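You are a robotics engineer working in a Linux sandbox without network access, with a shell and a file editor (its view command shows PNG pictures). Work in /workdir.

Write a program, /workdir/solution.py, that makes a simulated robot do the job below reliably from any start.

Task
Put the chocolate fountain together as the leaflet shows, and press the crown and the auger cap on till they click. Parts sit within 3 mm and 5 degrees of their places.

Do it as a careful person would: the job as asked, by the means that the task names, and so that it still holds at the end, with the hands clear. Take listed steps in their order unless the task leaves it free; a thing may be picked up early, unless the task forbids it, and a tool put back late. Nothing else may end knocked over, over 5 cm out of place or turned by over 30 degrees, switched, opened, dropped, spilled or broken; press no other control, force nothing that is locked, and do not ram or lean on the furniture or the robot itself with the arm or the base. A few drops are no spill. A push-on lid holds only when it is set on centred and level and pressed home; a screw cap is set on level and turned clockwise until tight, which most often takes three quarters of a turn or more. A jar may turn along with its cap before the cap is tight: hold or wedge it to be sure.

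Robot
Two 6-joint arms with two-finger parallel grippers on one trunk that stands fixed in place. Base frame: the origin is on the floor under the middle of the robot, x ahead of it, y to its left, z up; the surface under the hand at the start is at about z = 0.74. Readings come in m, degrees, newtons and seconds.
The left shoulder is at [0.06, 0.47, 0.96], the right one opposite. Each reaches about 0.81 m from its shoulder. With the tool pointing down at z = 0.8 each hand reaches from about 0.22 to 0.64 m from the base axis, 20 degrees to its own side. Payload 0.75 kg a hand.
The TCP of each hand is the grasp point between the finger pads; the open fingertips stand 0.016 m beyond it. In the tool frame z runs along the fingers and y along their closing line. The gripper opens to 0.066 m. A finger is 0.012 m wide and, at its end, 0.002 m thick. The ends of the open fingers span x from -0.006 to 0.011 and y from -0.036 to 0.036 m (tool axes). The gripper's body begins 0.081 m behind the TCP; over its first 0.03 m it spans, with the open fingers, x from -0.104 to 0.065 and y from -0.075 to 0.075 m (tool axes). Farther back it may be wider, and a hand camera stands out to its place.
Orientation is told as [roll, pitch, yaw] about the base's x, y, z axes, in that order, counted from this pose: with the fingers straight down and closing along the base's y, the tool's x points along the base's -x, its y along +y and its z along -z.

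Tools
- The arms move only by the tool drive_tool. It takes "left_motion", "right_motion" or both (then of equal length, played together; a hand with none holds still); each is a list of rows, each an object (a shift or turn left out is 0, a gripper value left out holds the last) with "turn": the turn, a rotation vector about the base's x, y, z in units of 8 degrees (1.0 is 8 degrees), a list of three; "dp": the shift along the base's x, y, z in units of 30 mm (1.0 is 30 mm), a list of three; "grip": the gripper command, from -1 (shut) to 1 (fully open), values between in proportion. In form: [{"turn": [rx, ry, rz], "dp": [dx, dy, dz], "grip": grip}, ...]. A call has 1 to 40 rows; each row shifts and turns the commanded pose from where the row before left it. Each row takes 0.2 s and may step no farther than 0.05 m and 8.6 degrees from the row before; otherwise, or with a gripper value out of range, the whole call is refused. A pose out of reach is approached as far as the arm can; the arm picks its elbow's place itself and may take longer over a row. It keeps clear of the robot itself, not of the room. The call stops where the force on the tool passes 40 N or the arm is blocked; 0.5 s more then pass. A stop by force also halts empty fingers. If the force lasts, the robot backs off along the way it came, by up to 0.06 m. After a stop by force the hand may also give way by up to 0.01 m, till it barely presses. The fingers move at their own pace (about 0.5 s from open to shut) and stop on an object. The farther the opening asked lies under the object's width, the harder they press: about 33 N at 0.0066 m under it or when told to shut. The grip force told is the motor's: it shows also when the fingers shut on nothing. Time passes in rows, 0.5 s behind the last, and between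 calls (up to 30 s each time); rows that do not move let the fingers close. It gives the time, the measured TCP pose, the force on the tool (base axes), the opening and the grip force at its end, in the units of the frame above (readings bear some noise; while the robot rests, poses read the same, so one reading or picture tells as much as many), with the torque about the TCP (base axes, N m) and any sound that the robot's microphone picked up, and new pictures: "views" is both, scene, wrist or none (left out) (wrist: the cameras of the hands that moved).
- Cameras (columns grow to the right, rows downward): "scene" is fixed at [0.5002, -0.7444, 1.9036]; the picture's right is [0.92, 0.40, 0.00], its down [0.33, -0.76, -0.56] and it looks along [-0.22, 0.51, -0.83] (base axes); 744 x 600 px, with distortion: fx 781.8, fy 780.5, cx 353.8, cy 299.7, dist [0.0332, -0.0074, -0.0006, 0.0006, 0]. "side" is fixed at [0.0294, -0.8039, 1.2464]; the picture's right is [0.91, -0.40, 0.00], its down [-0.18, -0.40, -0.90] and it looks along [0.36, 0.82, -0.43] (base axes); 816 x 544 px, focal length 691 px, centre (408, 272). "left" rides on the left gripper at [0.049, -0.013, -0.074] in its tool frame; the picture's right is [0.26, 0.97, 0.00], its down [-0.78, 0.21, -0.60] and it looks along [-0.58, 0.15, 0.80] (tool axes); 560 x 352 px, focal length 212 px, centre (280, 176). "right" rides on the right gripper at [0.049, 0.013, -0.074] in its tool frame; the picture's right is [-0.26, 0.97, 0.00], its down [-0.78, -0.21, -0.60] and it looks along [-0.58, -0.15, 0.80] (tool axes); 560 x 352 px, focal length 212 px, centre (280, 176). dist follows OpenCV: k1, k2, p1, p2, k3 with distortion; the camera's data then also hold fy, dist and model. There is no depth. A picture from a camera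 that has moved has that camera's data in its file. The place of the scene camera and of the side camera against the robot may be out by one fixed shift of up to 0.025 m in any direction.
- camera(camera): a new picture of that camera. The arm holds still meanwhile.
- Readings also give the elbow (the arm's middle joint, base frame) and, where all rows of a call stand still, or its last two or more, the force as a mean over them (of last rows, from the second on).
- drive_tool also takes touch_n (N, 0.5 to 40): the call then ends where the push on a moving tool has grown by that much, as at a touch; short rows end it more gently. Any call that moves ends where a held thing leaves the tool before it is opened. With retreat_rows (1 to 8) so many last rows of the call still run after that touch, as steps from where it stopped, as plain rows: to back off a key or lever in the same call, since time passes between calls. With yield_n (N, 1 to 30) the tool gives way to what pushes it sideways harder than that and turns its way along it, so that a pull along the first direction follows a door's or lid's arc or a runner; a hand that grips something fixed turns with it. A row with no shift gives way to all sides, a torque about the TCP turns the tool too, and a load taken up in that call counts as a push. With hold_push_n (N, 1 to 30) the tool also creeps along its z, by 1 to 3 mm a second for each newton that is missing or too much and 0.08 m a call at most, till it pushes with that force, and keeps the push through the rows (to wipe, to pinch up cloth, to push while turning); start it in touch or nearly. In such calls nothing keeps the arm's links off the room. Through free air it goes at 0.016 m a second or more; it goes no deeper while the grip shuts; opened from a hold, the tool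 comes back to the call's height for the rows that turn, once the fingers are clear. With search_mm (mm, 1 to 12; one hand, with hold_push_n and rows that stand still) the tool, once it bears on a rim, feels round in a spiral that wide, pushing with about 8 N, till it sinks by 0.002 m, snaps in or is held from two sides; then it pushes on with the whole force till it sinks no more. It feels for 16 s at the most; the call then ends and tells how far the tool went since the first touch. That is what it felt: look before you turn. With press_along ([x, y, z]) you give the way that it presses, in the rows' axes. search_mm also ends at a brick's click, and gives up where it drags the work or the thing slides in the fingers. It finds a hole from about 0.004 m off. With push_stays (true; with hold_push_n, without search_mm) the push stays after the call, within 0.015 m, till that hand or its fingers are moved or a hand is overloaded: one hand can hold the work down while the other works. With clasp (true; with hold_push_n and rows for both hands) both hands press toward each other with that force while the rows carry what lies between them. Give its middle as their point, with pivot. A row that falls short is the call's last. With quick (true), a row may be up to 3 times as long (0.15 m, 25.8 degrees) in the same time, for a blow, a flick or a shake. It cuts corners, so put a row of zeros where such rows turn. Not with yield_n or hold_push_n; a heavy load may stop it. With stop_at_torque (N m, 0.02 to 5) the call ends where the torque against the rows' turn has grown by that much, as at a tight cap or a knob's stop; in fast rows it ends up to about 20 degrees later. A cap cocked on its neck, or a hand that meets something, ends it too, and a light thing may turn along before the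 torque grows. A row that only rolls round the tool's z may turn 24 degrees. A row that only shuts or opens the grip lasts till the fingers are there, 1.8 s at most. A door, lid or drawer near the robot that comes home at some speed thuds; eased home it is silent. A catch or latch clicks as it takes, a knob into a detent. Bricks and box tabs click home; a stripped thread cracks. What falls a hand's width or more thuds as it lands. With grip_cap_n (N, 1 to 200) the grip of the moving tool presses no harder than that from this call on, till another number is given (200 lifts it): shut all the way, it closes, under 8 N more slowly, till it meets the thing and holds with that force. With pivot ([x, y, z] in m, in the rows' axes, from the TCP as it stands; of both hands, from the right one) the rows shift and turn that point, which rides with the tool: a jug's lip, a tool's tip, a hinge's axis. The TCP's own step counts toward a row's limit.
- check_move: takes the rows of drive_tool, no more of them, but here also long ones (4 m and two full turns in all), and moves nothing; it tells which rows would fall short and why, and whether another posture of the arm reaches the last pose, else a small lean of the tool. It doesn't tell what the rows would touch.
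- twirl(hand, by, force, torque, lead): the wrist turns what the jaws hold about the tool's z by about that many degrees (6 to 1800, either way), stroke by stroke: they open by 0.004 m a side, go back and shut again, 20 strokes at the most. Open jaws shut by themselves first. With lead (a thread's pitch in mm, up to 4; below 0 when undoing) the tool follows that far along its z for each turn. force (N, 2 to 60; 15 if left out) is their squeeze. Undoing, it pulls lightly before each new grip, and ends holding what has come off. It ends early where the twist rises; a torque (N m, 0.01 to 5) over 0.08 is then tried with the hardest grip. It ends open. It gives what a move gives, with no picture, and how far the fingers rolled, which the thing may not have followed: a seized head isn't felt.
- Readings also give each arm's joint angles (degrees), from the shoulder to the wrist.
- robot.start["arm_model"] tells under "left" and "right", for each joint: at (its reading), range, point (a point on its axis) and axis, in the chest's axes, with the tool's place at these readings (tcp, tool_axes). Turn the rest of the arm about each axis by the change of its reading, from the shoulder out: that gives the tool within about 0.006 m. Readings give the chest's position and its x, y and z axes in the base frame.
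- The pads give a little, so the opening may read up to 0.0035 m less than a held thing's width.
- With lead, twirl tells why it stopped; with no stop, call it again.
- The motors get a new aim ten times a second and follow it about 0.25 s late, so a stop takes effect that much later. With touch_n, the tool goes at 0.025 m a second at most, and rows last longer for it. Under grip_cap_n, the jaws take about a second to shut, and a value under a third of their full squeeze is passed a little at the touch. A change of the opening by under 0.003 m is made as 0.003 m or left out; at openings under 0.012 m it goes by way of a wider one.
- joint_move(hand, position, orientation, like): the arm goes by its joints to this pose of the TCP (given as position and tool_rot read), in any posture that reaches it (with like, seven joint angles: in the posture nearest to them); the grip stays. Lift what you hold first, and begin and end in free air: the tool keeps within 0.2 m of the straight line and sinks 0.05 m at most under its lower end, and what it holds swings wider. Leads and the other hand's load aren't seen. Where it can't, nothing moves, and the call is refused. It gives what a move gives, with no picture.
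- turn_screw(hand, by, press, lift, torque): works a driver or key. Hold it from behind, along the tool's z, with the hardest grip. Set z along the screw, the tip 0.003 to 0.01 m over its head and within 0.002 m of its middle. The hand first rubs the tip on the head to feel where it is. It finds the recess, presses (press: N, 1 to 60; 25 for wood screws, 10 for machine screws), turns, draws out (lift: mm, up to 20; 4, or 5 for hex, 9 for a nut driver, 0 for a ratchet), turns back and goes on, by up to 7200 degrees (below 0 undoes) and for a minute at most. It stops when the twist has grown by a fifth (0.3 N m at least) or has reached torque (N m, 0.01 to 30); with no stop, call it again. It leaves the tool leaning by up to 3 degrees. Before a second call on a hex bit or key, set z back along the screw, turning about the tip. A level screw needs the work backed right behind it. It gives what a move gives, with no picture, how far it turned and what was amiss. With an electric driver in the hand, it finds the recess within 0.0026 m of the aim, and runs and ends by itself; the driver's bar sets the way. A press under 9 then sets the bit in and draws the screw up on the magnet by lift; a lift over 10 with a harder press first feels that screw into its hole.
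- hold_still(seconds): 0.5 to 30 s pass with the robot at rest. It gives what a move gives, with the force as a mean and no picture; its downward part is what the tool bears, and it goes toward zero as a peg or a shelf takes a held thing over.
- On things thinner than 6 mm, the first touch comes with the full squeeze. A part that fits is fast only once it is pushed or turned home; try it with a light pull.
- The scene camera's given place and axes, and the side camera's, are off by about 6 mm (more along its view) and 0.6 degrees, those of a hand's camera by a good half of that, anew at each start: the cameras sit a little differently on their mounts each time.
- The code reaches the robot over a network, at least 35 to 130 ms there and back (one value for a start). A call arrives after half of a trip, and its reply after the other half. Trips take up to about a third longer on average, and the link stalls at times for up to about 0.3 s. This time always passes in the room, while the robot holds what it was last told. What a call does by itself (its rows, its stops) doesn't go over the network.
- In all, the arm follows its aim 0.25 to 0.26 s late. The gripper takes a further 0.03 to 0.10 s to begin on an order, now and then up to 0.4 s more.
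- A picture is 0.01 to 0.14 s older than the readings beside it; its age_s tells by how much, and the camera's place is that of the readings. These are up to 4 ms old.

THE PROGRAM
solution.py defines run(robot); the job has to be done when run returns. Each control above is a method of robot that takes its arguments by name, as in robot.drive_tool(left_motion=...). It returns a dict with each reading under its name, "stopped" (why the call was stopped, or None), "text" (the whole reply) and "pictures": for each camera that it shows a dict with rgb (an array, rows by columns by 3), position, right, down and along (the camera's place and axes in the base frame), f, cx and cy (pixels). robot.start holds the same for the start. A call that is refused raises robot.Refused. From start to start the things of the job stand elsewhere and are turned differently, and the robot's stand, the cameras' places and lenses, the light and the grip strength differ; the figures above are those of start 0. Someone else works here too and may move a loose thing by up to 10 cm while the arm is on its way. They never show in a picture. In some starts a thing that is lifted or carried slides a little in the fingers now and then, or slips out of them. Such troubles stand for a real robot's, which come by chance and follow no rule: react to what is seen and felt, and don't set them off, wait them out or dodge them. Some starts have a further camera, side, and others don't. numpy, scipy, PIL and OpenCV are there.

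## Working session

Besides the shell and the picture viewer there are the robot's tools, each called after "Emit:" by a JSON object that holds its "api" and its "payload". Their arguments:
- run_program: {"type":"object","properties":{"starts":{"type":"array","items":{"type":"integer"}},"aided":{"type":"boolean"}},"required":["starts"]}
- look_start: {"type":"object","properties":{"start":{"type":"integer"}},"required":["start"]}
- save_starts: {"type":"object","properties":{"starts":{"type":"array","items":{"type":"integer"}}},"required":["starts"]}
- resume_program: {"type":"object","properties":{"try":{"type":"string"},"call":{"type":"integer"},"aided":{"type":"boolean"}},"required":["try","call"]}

Start 0 reads:
time_s: 0.0
left_position: [0.2817, 0.0641, 1.0707]
left_tool_rot: [0.7, 0.4, -0.3]
left_force: [-0.3, -0.1, -0.1]
left_ft_torque: [0.03, 0.01, -0.02]
left_grip_width: 0.066
left_grasp_force: 0.0
left_joint angles: [61.3, 22.7, 0.0, 56.4, 0.0, 101.8, 61.0]
left_elbow: [0.1419, 0.32, 1.2139]
right_position: [0.2613, -0.1234, 1.0896]
right_tool_rot: [-0.8, 0.4, 0.2]
right_force: [0.7, 0.5, -0.1]
right_ft_torque: [0.05, 0.02, 0.02]
right_grip_width: 0.066
right_grasp_force: 0.1
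right_joint angles: [59.9, 9.3, 0.0, 72.5, 0.0, 99.1, 59.6]
right_elbow: [0.114, -0.3771, 1.2461]
chest position: [-0.0001, 0.0001, 0.96]
chest axes: [[1.0, -0.0002, 0.0], [0.0002, 1.0, 0.0], [0.0, 0.0, 1.0]]
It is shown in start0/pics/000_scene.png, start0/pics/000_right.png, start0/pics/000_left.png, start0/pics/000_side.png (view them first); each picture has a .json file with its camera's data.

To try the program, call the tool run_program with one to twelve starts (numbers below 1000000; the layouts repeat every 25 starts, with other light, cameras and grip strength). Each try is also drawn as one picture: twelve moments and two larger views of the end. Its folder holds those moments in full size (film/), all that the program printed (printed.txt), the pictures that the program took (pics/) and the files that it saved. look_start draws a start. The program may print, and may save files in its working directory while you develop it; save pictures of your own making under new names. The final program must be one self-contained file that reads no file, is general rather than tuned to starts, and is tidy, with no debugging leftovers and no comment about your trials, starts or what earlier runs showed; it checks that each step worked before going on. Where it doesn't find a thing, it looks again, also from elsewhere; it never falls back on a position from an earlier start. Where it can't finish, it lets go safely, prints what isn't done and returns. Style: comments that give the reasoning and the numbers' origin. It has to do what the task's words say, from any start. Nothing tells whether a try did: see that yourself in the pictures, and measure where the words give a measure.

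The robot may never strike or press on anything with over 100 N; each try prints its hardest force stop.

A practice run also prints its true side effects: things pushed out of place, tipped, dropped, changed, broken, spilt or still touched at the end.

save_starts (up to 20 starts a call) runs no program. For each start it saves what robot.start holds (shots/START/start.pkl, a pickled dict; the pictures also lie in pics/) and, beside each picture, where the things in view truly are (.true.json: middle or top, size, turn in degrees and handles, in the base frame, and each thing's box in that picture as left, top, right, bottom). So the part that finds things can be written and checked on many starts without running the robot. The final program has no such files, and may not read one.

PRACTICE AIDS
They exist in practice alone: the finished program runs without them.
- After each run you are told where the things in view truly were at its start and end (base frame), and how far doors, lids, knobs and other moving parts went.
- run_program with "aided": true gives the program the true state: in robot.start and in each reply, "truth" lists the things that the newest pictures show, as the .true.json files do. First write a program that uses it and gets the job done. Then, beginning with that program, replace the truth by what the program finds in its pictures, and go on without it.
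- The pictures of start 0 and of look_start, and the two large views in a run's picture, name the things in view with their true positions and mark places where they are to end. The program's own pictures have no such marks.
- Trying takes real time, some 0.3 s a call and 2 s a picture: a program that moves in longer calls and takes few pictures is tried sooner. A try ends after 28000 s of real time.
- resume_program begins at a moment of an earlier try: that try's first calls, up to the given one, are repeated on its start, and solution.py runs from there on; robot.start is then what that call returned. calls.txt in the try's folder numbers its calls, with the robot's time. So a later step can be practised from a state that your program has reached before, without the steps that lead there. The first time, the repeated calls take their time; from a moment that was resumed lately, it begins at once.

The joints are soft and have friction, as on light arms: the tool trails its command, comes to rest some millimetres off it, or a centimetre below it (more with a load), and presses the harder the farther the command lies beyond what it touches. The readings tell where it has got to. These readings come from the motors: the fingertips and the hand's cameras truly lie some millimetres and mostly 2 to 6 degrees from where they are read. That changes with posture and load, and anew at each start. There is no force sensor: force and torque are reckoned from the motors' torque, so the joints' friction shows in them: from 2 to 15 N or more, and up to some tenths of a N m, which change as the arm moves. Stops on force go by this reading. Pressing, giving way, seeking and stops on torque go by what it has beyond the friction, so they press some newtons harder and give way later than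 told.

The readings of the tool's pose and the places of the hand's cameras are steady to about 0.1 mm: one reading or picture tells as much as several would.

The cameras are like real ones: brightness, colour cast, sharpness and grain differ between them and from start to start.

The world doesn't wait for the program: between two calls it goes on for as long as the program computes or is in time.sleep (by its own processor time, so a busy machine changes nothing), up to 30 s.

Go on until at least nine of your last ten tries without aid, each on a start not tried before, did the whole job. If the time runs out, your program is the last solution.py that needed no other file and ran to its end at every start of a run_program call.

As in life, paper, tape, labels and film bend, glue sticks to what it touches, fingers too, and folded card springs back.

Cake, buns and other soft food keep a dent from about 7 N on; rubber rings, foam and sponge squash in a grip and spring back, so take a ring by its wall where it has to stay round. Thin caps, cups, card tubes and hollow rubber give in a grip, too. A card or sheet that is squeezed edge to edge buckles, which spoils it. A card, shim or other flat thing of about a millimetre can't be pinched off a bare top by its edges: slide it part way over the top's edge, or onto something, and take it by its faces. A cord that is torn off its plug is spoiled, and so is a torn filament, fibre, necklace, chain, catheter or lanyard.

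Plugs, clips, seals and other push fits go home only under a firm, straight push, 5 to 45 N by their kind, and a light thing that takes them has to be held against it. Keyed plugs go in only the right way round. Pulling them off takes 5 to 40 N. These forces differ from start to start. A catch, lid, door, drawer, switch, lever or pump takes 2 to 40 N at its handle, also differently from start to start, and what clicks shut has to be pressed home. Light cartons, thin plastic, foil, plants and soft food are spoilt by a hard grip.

```bash
cd /workdir; ls -laR . | head -50; cat start0/pics/*.json; nproc; free -g; python3 -V
```

```text
.:
total 16
drwxr-xr-x  4 agent agent 4096 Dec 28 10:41 .
drwxr-xr-x 22 root  root  4096 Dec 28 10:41 ..
drwxr-xr-x  2 agent agent 4096 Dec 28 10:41 pics
drwxr-xr-x  3 agent agent 4096 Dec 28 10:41 start0

./pics:
total 8
drwxr-xr-x 2 agent agent 4096 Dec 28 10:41 .
drwxr-xr-x 4 agent agent 4096 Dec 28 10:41 ..

./start0:
total 12
drwxr-xr-x 3 agent agent 4096 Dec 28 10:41 .
drwxr-xr-x 4 agent agent 4096 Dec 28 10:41 ..
drwxr-xr-x 2 agent agent 4096 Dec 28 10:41 pics

./start0/pics:
total 1880
drwxr-xr-x 2 agent agent   4096 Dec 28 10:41 .
drwxr-xr-x 3 agent agent   4096 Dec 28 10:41 ..
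-rw-r--r-- 1 agent agent    198 Jan  1  1970 000_left.json
-rw-r--r-- 1 agent agent 298683 Jan  1  1970 000_left.png
-rw-r--r-- 1 agent agent    200 Jan  1  1970 000_right.json
-rw-r--r-- 1 agent agent 278931 Jan  1  1970 000_right.png
-rw-r--r-- 1 agent agent    274 Jan  1  1970 000_scene.json
-rw-r--r-- 1 agent agent 644154 Jan  1  1970 000_scene.png
-rw-r--r-- 1 agent agent    199 Jan  1  1970 000_side.json
-rw-r--r-- 1 agent agent 670567 Jan  1  1970 000_side.png
{"position": [0.2338, 0.0523, 1.1458], "right": [-0.2513, 0.9677, 0.0147], "down": [0.7803, 0.1936, 0.5946], "along": [0.5726, 0.1609, -0.8039], "f": 211.5, "cx": 280.0, "cy": 176.0, "age_s": 0.051}{"position": [0.2128, -0.1093, 1.1641], "right": [0.2524, 0.9676, -0.0138], "down": [0.7805, -0.1951, 0.5939], "along": [0.5719, -0.1607, -0.8044], "f": 211.5, "cx": 280.0, "cy": 176.0, "age_s": 0.04}{"position": [0.5002, -0.7444, 1.9036], "right": [0.9183, 0.3959, 0.0], "down": [0.328, -0.761, -0.5597], "along": [-0.2216, 0.514, -0.8287], "f": 781.8, "cx": 353.8, "cy": 299.7, "fy": 780.5, "dist": [0.0332, -0.0074, -0.0006, 0.0006, 0], "model": "radial", "age_s": 0.055}{"position": [0.0294, -0.8039, 1.2464], "right": [0.9145, -0.4046, 0.0], "down": [-0.1751, -0.3958, -0.9015], "along": [0.3648, 0.8244, -0.4328], "f": 691.4, "cx": 408.0, "cy": 272.0, "age_s": 0.055}2
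               total        used        free      shared  buff/cache   available
Mem:               3           0           3           0           0           3
Swap:              0           0           0
Python 3.13.15
```

View /workdir/start0/pics/000_scene.png

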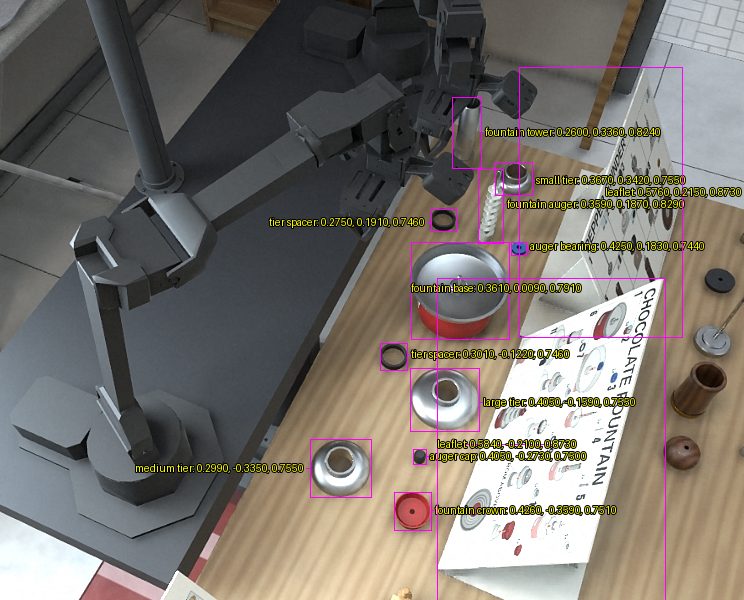

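View /workdir/start0/pics/000_side.png

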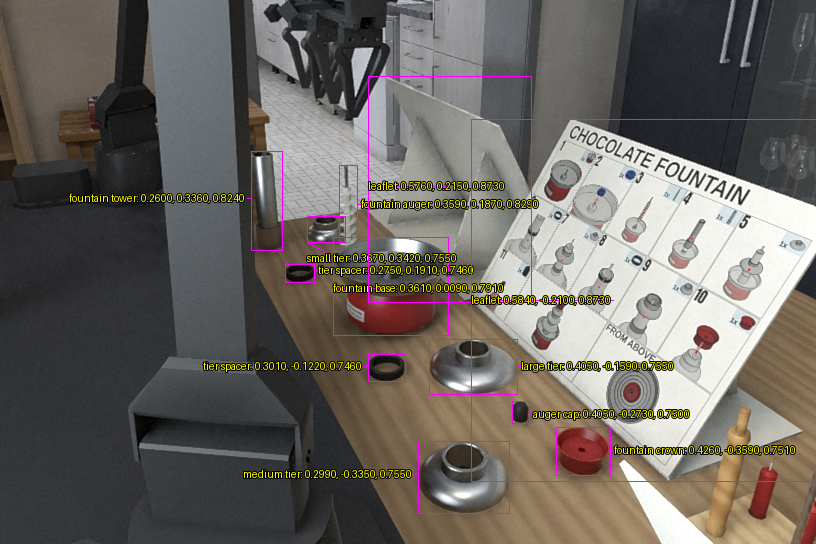

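View /workdir/start0/pics/000_left.png

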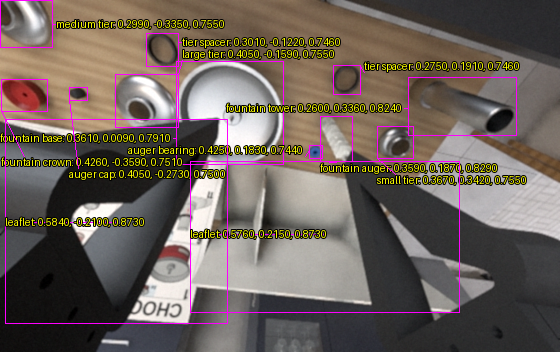

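View /workdir/start0/pics/000_right.png

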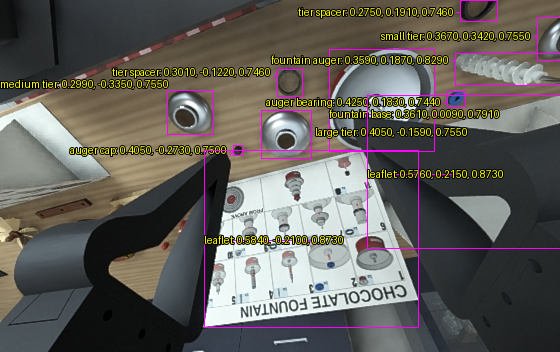

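Emit:
{"api": "save_starts", "payload": {"starts": [0,1,2,3,4,5,6,7,8,9,10,11,12,13,14,15,16,17,18,19]}}

```text
shots/0: start.pkl, pics/000_scene.true.json, pics/000_right.true.json, pics/000_left.true.json, pics/000_side.true.json
shots/1: start.pkl, pics/000_scene.true.json, pics/000_right.true.json, pics/000_left.true.json, pics/000_side.true.json
shots/2: start.pkl, pics/000_scene.true.json, pics/000_right.true.json, pics/000_left.true.json, pics/000_side.true.json
shots/3: start.pkl, pics/000_scene.true.json, pics/000_right.true.json, pics/000_left.true.json, pics/000_side.true.json
shots/4: start.pkl, pics/000_scene.true.json, pics/000_right.true.json, pics/000_left.true.json, pics/000_side.true.json
shots/5: start.pkl, pics/000_scene.true.json, pics/000_right.true.json, pics/000_left.true.json, pics/000_side.true.json
shots/6: start.pkl, pics/000_scene.true.json, pics/000_right.true.json, pics/000_left.true.json, pics/000_side.true.json
shots/7: start.pkl, pics/000_scene.true.json, pics/000_right.true.json, pics/000_left.true.json, pics/000_side.true.json
shots/8: start.pkl, pics/000_scene.true.json, pics/000_right.true.json, pics/000_left.true.json, pics/000_side.true.json
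shots/9: start.pkl, pics/000_scene.true.json, pics/000_right.true.json, pics/000_left.true.json, pics/000_side.true.json
shots/10: start.pkl, pics/000_scene.true.json, pics/000_right.true.json, pics/000_left.true.json, pics/000_side.true.json
shots/11: start.pkl, pics/000_scene.true.json, pics/000_right.true.json, pics/000_left.true.json, pics/000_side.true.json
shots/12: start.pkl, pics/000_scene.true.json, pics/000_right.true.json, pics/000_left.true.json, pics/000_side.true.json
shots/13: start.pkl, pics/000_scene.true.json, pics/000_right.true.json, pics/000_left.true.json, pics/000_side.true.json
shots/14: start.pkl, pics/000_scene.true.json, pics/000_right.true.json, pics/000_left.true.json, pics/000_side.true.json
shots/15: start.pkl, pics/000_scene.true.json, pics/000_right.true.json, pics/000_left.true.json, pics/000_side.true.json
shots/16: start.pkl, pics/000_scene.true.json, pics/000_right.true.json, pics/000_left.true.json, pics/000_side.true.json
shots/17: start.pkl, pics/000_scene.true.json, pics/000_right.true.json, pics/000_left.true.json, pics/000_side.true.json
shots/18: start.pkl, pics/000_scene.true.json, pics/000_right.true.json, pics/000_left.true.json, pics/000_side.true.json
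shots/19: start.pkl, pics/000_scene.true.json, pics/000_right.true.json, pics/000_left.true.json, pics/000_side.true.json
```

```bash
cd /workdir; cat shots/0/pics/000_scene.true.json; echo; ls -la shots/0 shots/0/pics; python3 -c "
import pickle
s=pickle.load(open('shots/0/start.pkl','rb'))
for k,v in s.items():
    if k=='pictures':
        for c,p in v.items(): print(c,{a:(b.shape if hasattr(b,'shape') else b) for a,b in p.items()})
    else: print(k,v)
"; pip list 2>/dev/null
```

```text
{"time_s": 0.0, "things": [{"name": "fountain base", "centre": [0.361, 0.009, 0.791], "size": [0.162, 0.162, 0.102], "yaw": -85.0, "tilt": 0, "foot_top_z": [0.74, 0.842], "box": [411, 242, 509, 339]}, {"name": "auger bearing", "centre": [0.425, 0.183, 0.744], "size": [0.027, 0.027, 0.008], "yaw": -55.0, "tilt": 0, "foot_top_z": [0.74, 0.748], "box": [511, 242, 526, 255]}, {"name": "fountain auger", "centre": [0.359, 0.187, 0.829], "size": [0.027, 0.027, 0.178], "yaw": -58.0, "tilt": 0, "foot_top_z": [0.74, 0.918], "box": [478, 169, 503, 243]}, {"name": "fountain tower", "centre": [0.26, 0.336, 0.824], "size": [0.044, 0.044, 0.168], "yaw": -78.0, "tilt": 0, "foot_top_z": [0.74, 0.908], "box": [452, 97, 481, 168]}, {"name": "large tier", "centre": [0.405, -0.159, 0.755], "size": [0.112, 0.107, 0.03], "yaw": -95.0, "tilt": 0, "foot_top_z": [0.74, 0.77], "box": [410, 368, 479, 431]}, {"name": "tier spacer", "centre": [0.275, 0.191, 0.746], "size": [0.046, 0.044, 0.012], "yaw": -179.0, "tilt": 0, "foot_top_z": [0.74, 0.752], "box": [431, 209, 456, 231]}, {"name": "medium tier", "centre": [0.299, -0.335, 0.755], "size": [0.092, 0.088, 0.03], "yaw": 154.0, "tilt": 0, "foot_top_z": [0.74, 0.77], "box": [310, 439, 371, 497]}, {"name": "tier spacer", "centre": [0.301, -0.122, 0.746], "size":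 [0.046, 0.044, 0.012], "yaw": -16.0, "tilt": 0, "foot_top_z": [0.74, 0.752], "box": [380, 343, 407, 370]}, {"name": "small tier", "centre": [0.367, 0.342, 0.755], "size": [0.072, 0.068, 0.03], "yaw": -112.0, "tilt": 0, "foot_top_z": [0.74, 0.77], "box": [495, 162, 532, 195]}, {"name": "fountain crown", "centre": [0.426, -0.359, 0.751], "size": [0.052, 0.05, 0.022], "yaw": 56.0, "tilt": 0, "foot_top_z": [0.74, 0.762], "box": [394, 492, 431, 530]}, {"name": "auger cap", "centre": [0.405, -0.273, 0.75], "size": [0.018, 0.018, 0.02], "yaw": -161.0, "tilt": 0, "foot_top_z": [0.74, 0.76], "box": [413, 449, 426, 464]}, {"name": "leaflet", "centre": [0.576, 0.215, 0.873], "size": [0.42, 0.193, 0.265], "yaw": 90.0, "tilt": 0, "foot_top_z": [0.74, 1.005], "box": [519, 67, 682, 337]}, {"name": "leaflet", "centre": [0.584, -0.21, 0.873], "size": [0.42, 0.193, 0.265], "yaw": -90.0, "tilt": 0, "foot_top_z": [0.74, 1.005], "box": [437, 278, 665, 616]}]}
shots/0:
total 3784
drwxr-xr-x  3 agent agent    4096 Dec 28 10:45 .
drwxr-xr-x 22 agent agent    4096 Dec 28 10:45 ..
drwxr-xr-x  2 agent agent    4096 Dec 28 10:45 pics
-rw-r--r--  1 agent agent 3858747 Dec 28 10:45 start.pkl

shots/0/pics:
total 1876
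drwxr-xr-x 2 agent agent   4096 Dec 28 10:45 .
drwxr-xr-x 3 agent agent   4096 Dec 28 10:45 ..
-rw-r--r-- 1 agent agent    198 Jan  1  1970 000_left.json
-rw-r--r-- 1 agent agent 283952 Jan  1  1970 000_left.png
-rw-r--r-- 1 agent agent   2235 Jan  1  1970 000_left.true.json
-rw-r--r-- 1 agent agent    200 Jan  1  1970 000_right.json
-rw-r--r-- 1 agent agent 266162 Jan  1  1970 000_right.png
-rw-r--r-- 1 agent agent   2186 Jan  1  1970 000_right.true.json
-rw-r--r-- 1 agent agent    274 Jan  1  1970 000_scene.json
-rw-r--r-- 1 agent agent 644133 Jan  1  1970 000_scene.png
-rw-r--r-- 1 agent agent   2255 Jan  1  1970 000_scene.true.json
-rw-r--r-- 1 agent agent    199 Jan  1  1970 000_side.json
-rw-r--r-- 1 agent agent 676434 Jan  1  1970 000_side.png
-rw-r--r-- 1 agent agent   2227 Jan  1  1970 000_side.true.json
stopped None
text time_s: 0.0
left_position: [0.2817, 0.0641, 1.0707]
left_tool_rot: [0.7, 0.4, -0.3]
left_force: [-0.3, -0.1, -0.1]
left_ft_torque: [0.03, 0.01, -0.02]
left_grip_width: 0.066
left_grasp_force: 0.0
left_joint angles: [61.3, 22.7, 0.0, 56.4, 0.0, 101.8, 61.0]
left_elbow: [0.1419, 0.32, 1.2139]
right_position: [0.2613, -0.1234, 1.0896]
right_tool_rot: [-0.8, 0.4, 0.2]
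right_force: [0.7, 0.5, -0.1]
right_ft_torque: [0.05, 0.02, 0.02]
right_grip_width: 0.066
right_grasp_force: 0.1
right_joint angles: [59.9, 9.3, 0.0, 72.5, 0.0, 99.1, 59.6]
right_elbow: [0.114, -0.3771, 1.2461]
chest position: [-0.0001, 0.0001, 0.96]
chest axes: [[1.0, -0.0002, 0.0], [0.0002, 1.0, 0.0], [0.0, 0.0, 1.0]]
time_s 0.0
left_position [0.2817, 0.0641, 1.0707]
left_tool_rot [0.7, 0.4, -0.3]
left_force [-0.3, -0.1, -0.1]
left_ft_torque [0.03, 0.01, -0.02]
left_grip_width 0.066
left_grasp_force 0.0
left_joint angles [61.3, 22.7, 0.0, 56.4, 0.0, 101.8, 61.0]
left_elbow [0.1419, 0.32, 1.2139]
right_position [0.2613, -0.1234, 1.0896]
right_tool_rot [-0.8, 0.4, 0.2]
right_force [0.7, 0.5, -0.1]
right_ft_torque [0.05, 0.02, 0.02]
right_grip_width 0.066
right_grasp_force 0.1
right_joint angles [59.9, 9.3, 0.0, 72.5, 0.0, 99.1, 59.6]
right_elbow [0.114, -0.3771, 1.2461]
chest position [-0.0001, 0.0001, 0.96]
chest axes [[1.0, -0.0002, 0.0], [0.0002, 1.0, 0.0], [0.0, 0.0, 1.0]]
scene {'position': (3,), 'right': (3,), 'down': (3,), 'along': (3,), 'f': 781.8, 'cx': 353.8, 'cy': 299.7, 'fy': 780.5, 'dist': (5,), 'model': 'radial', 'age_s': 0.055, 'rgb': (600, 744, 3)}
right {'position': (3,), 'right': (3,), 'down': (3,), 'along': (3,), 'f': 211.5, 'cx': 280.0, 'cy': 176.0, 'age_s': 0.04, 'rgb': (352, 560, 3)}
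left {'position': (3,), 'right': (3,), 'down': (3,), 'along': (3,), 'f': 211.5, 'cx': 280.0, 'cy': 176.0, 'age_s': 0.051, 'rgb': (352, 560, 3)}
side {'position': (3,), 'right': (3,), 'down': (3,), 'along': (3,), 'f': 691.4, 'cx': 408.0, 'cy': 272.0, 'age_s': 0.055, 'rgb': (544, 816, 3)}
arm_model {'left': {'at': [61.33, 22.7, 0.0, 56.39, 0.03, 101.78, 61.02], 'range': [[-175.0, 175.0], [-104.0, 70.0], [0.0, 0.0], [2.0, 178.0], [-175.0, 175.0], [-105.0, 126.0], [-175.0, 175.0]], 'point': [[0.06, 0.47, -0.048], [0.06, 0.47, 0.0], [0.06, 0.47, 0.0], [0.1419, 0.3202, 0.2538], [0.2361, 0.1479, 0.2916], [0.2832, 0.0617, 0.3106], [0.2824, 0.0631, 0.2058]], 'axis': [[0.0, 0.0, -1.0], [0.8774, 0.4797, 0.0], [0.0, 0.0, 0.0], [0.8774, 0.4797, 0.0], [-0.471, 0.8616, -0.1893], [0.8775, 0.4796, -0.0006], [0.0078, -0.0131, 0.9999]], 'slides': [False, False, False, False, False, False, False], 'tcp': [0.2817, 0.0644, 0.1108], 'tool_axes': [[-1.0, 0.0047, 0.0071], [0.0048, 0.9999, 0.0131], [-0.007, 0.0131, -0.9999]]}, 'right': {'at': [59.85, 9.28, 0.0, 72.5, 0.04, 99.11, 59.6], 'range': [[-175.0, 175.0], [-104.0, 70.0], [0.0, 0.0], [2.0, 178.0], [-175.0, 175.0], [-105.0, 126.0], [-175.0, 175.0]], 'point': [[0.06, -0.47, -0.0481], [0.06, -0.47, 0.0], [0.06, -0.47, 0.0], [0.1138, -0.3774, 0.2865], [0.2132, -0.2062, 0.3151], [0.2629, -0.1206, 0.3294], [0.262, -0.122, 0.2246]], 'axis': [[0.0, 0.0, 1.0], [-0.8647, 0.5022, 0.0], [0.0, 0.0, 0.0], [-0.8647, 0.5022, 0.0], [0.4971, 0.8559, 0.143], [-0.8648, 0.5021, 0.0007], [-0.0084, -0.0131, -0.9999]], 'slides': [False, False, False, False, False, False, False], 'tcp': [0.2613, -0.1232, 0.1296], 'tool_axes': [[-1.0, -0.0036, 0.0077], [-0.0037, 0.9999, -0.0131], [-0.0076, -0.0131, -0.9999]]}}
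```

Emit:
{"api": "save_starts", "payload": {"starts": [20,21,22,23,24,25,26,27,28,29,30,31,32,33,34,35,36,37,38,39]}}

```text
shots/20: start.pkl, pics/000_scene.true.json, pics/000_right.true.json, pics/000_left.true.json, pics/000_side.true.json
shots/21: start.pkl, pics/000_scene.true.json, pics/000_right.true.json, pics/000_left.true.json, pics/000_side.true.json
shots/22: start.pkl, pics/000_scene.true.json, pics/000_right.true.json, pics/000_left.true.json, pics/000_side.true.json
shots/23: start.pkl, pics/000_scene.true.json, pics/000_right.true.json, pics/000_left.true.json, pics/000_side.true.json
shots/24: start.pkl, pics/000_scene.true.json, pics/000_right.true.json, pics/000_left.true.json, pics/000_side.true.json
shots/25: start.pkl, pics/000_scene.true.json, pics/000_right.true.json, pics/000_left.true.json, pics/000_side.true.json
shots/26: start.pkl, pics/000_scene.true.json, pics/000_right.true.json, pics/000_left.true.json, pics/000_side.true.json
shots/27: start.pkl, pics/000_scene.true.json, pics/000_right.true.json, pics/000_left.true.json, pics/000_side.true.json
shots/28: start.pkl, pics/000_scene.true.json, pics/000_right.true.json, pics/000_left.true.json, pics/000_side.true.json
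shots/29: start.pkl, pics/000_scene.true.json, pics/000_right.true.json, pics/000_left.true.json, pics/000_side.true.json
shots/30: start.pkl, pics/000_scene.true.json, pics/000_right.true.json, pics/000_left.true.json, pics/000_side.true.json
shots/31: start.pkl, pics/000_scene.true.json, pics/000_right.true.json, pics/000_left.true.json, pics/000_side.true.json
shots/32: start.pkl, pics/000_scene.true.json, pics/000_right.true.json, pics/000_left.true.json, pics/000_side.true.json
shots/33: start.pkl, pics/000_scene.true.json, pics/000_right.true.json, pics/000_left.true.json, pics/000_side.true.json
shots/34: start.pkl, pics/000_scene.true.json, pics/000_right.true.json, pics/000_left.true.json, pics/000_side.true.json
shots/35: start.pkl, pics/000_scene.true.json, pics/000_right.true.json, pics/000_left.true.json, pics/000_side.true.json
shots/36: start.pkl, pics/000_scene.true.json, pics/000_right.true.json, pics/000_left.true.json, pics/000_side.true.json
shots/37: start.pkl, pics/000_scene.true.json, pics/000_right.true.json, pics/000_left.true.json, pics/000_side.true.json
shots/38: start.pkl, pics/000_scene.true.json, pics/000_right.true.json, pics/000_left.true.json, pics/000_side.true.json
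shots/39: start.pkl, pics/000_scene.true.json, pics/000_right.true.json, pics/000_left.true.json, pics/000_side.true.json
```

Emit:
{"api": "look_start", "payload": {"start": 1}}

```text
time_s: 0.0
left_position: [0.2741, 0.0909, 1.0692]
left_tool_rot: [0.8, 0.5, -0.2]
left_force: [0.6, 0.7, 0.0]
left_ft_torque: [-0.02, 0.02, 0.02]
left_grip_width: 0.0659
left_grasp_force: 0.2
left_joint angles: [60.5, 16.3, 0.0, 66.6, 0.0, 98.2, 60.3]
left_elbow: [0.1302, 0.3471, 1.231]
right_position: [0.327, -0.1313, 1.0539]
right_tool_rot: [-0.8, 0.6, 0.3]
right_force: [-0.1, 0.4, 0.5]
right_ft_torque: [-0.02, 0.03, 0.0]
right_grip_width: 0.0659
right_grasp_force: 0.1
right_joint angles: [51.7, 15.1, 0.0, 71.2, 0.1, 94.8, 51.4]
right_elbow: [0.1441, -0.364, 1.2343]
chest position: [0.0001, -0.0002, 0.96]
chest axes: [[1.0, -0.0002, 0.0], [0.0002, 1.0, 0.0], [0.0, 0.0, 1.0]]
pictures: runs/003_start1/pics/000_scene.png, runs/003_start1/pics/000_right.png, runs/003_start1/pics/000_left.png, runs/003_start1/pics/000_side.png
```

View /workdir/runs/003_start1/pics/000_scene.png

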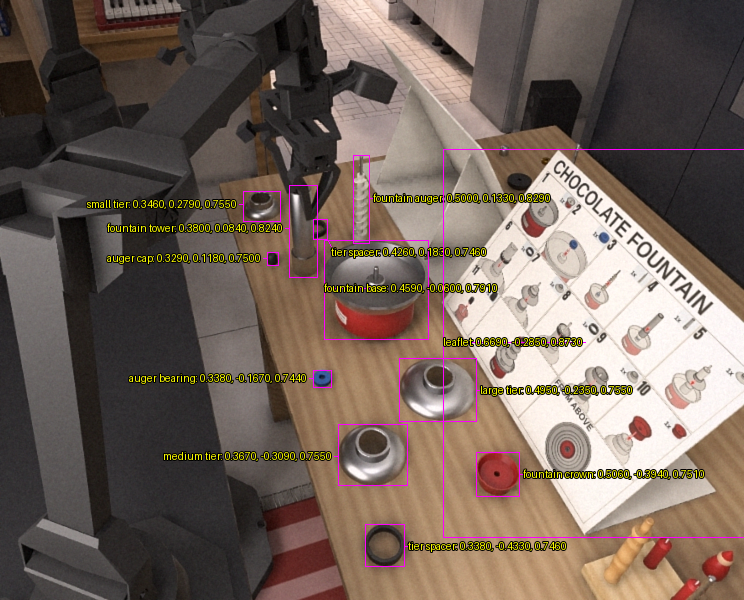

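```bash
cd /workdir; grep -E '^[0-9]' truth.txt | tr '\n' ' '; python3 - <<'E'
import cv2, numpy as np, os
for c in ['scene','side']:
  for part in range(2):
    ims=[]
    for s in range(part*12,part*12+12):
        p=f'shots/{s}/pics/000_{c}.png'
        im=cv2.imread(p) if os.path.exists(p) else np.zeros((10,10,3),np.uint8)
        im=cv2.resize(im,(496,400),interpolation=cv2.INTER_AREA)
        cv2.putText(im,str(s),(5,25),0,0.8,(0,255,255),2)
        ims.append(im)
    cv2.imwrite(f'pics/all_{c}{part}.png',np.vstack([np.hstack(ims[i*4:i*4+4]) for i in range(3)]))
im=cv2.imread('shots/0/pics/000_side.png')
cv2.imwrite('pics/z.png',cv2.resize(im[110:490,470:816],None,fx=3.5,fy=3.5,interpolation=cv2.INTER_CUBIC))
E
```

```text
0 side 1 side 2 side 3 side 4 side 5 side 6 side 7 side 8 side 9 side 10 side 11 side 12 side 13 side 14 side 15 side 16 side 17 side 18 side 19 side 20 side 21 side 22 side 23 side 24 side 25 side 26 side 27 side 28 side 29 side 30 side 31 side 32 side 33 side 34 side 35 side 36 side 37 side 38 side 39 side 
```

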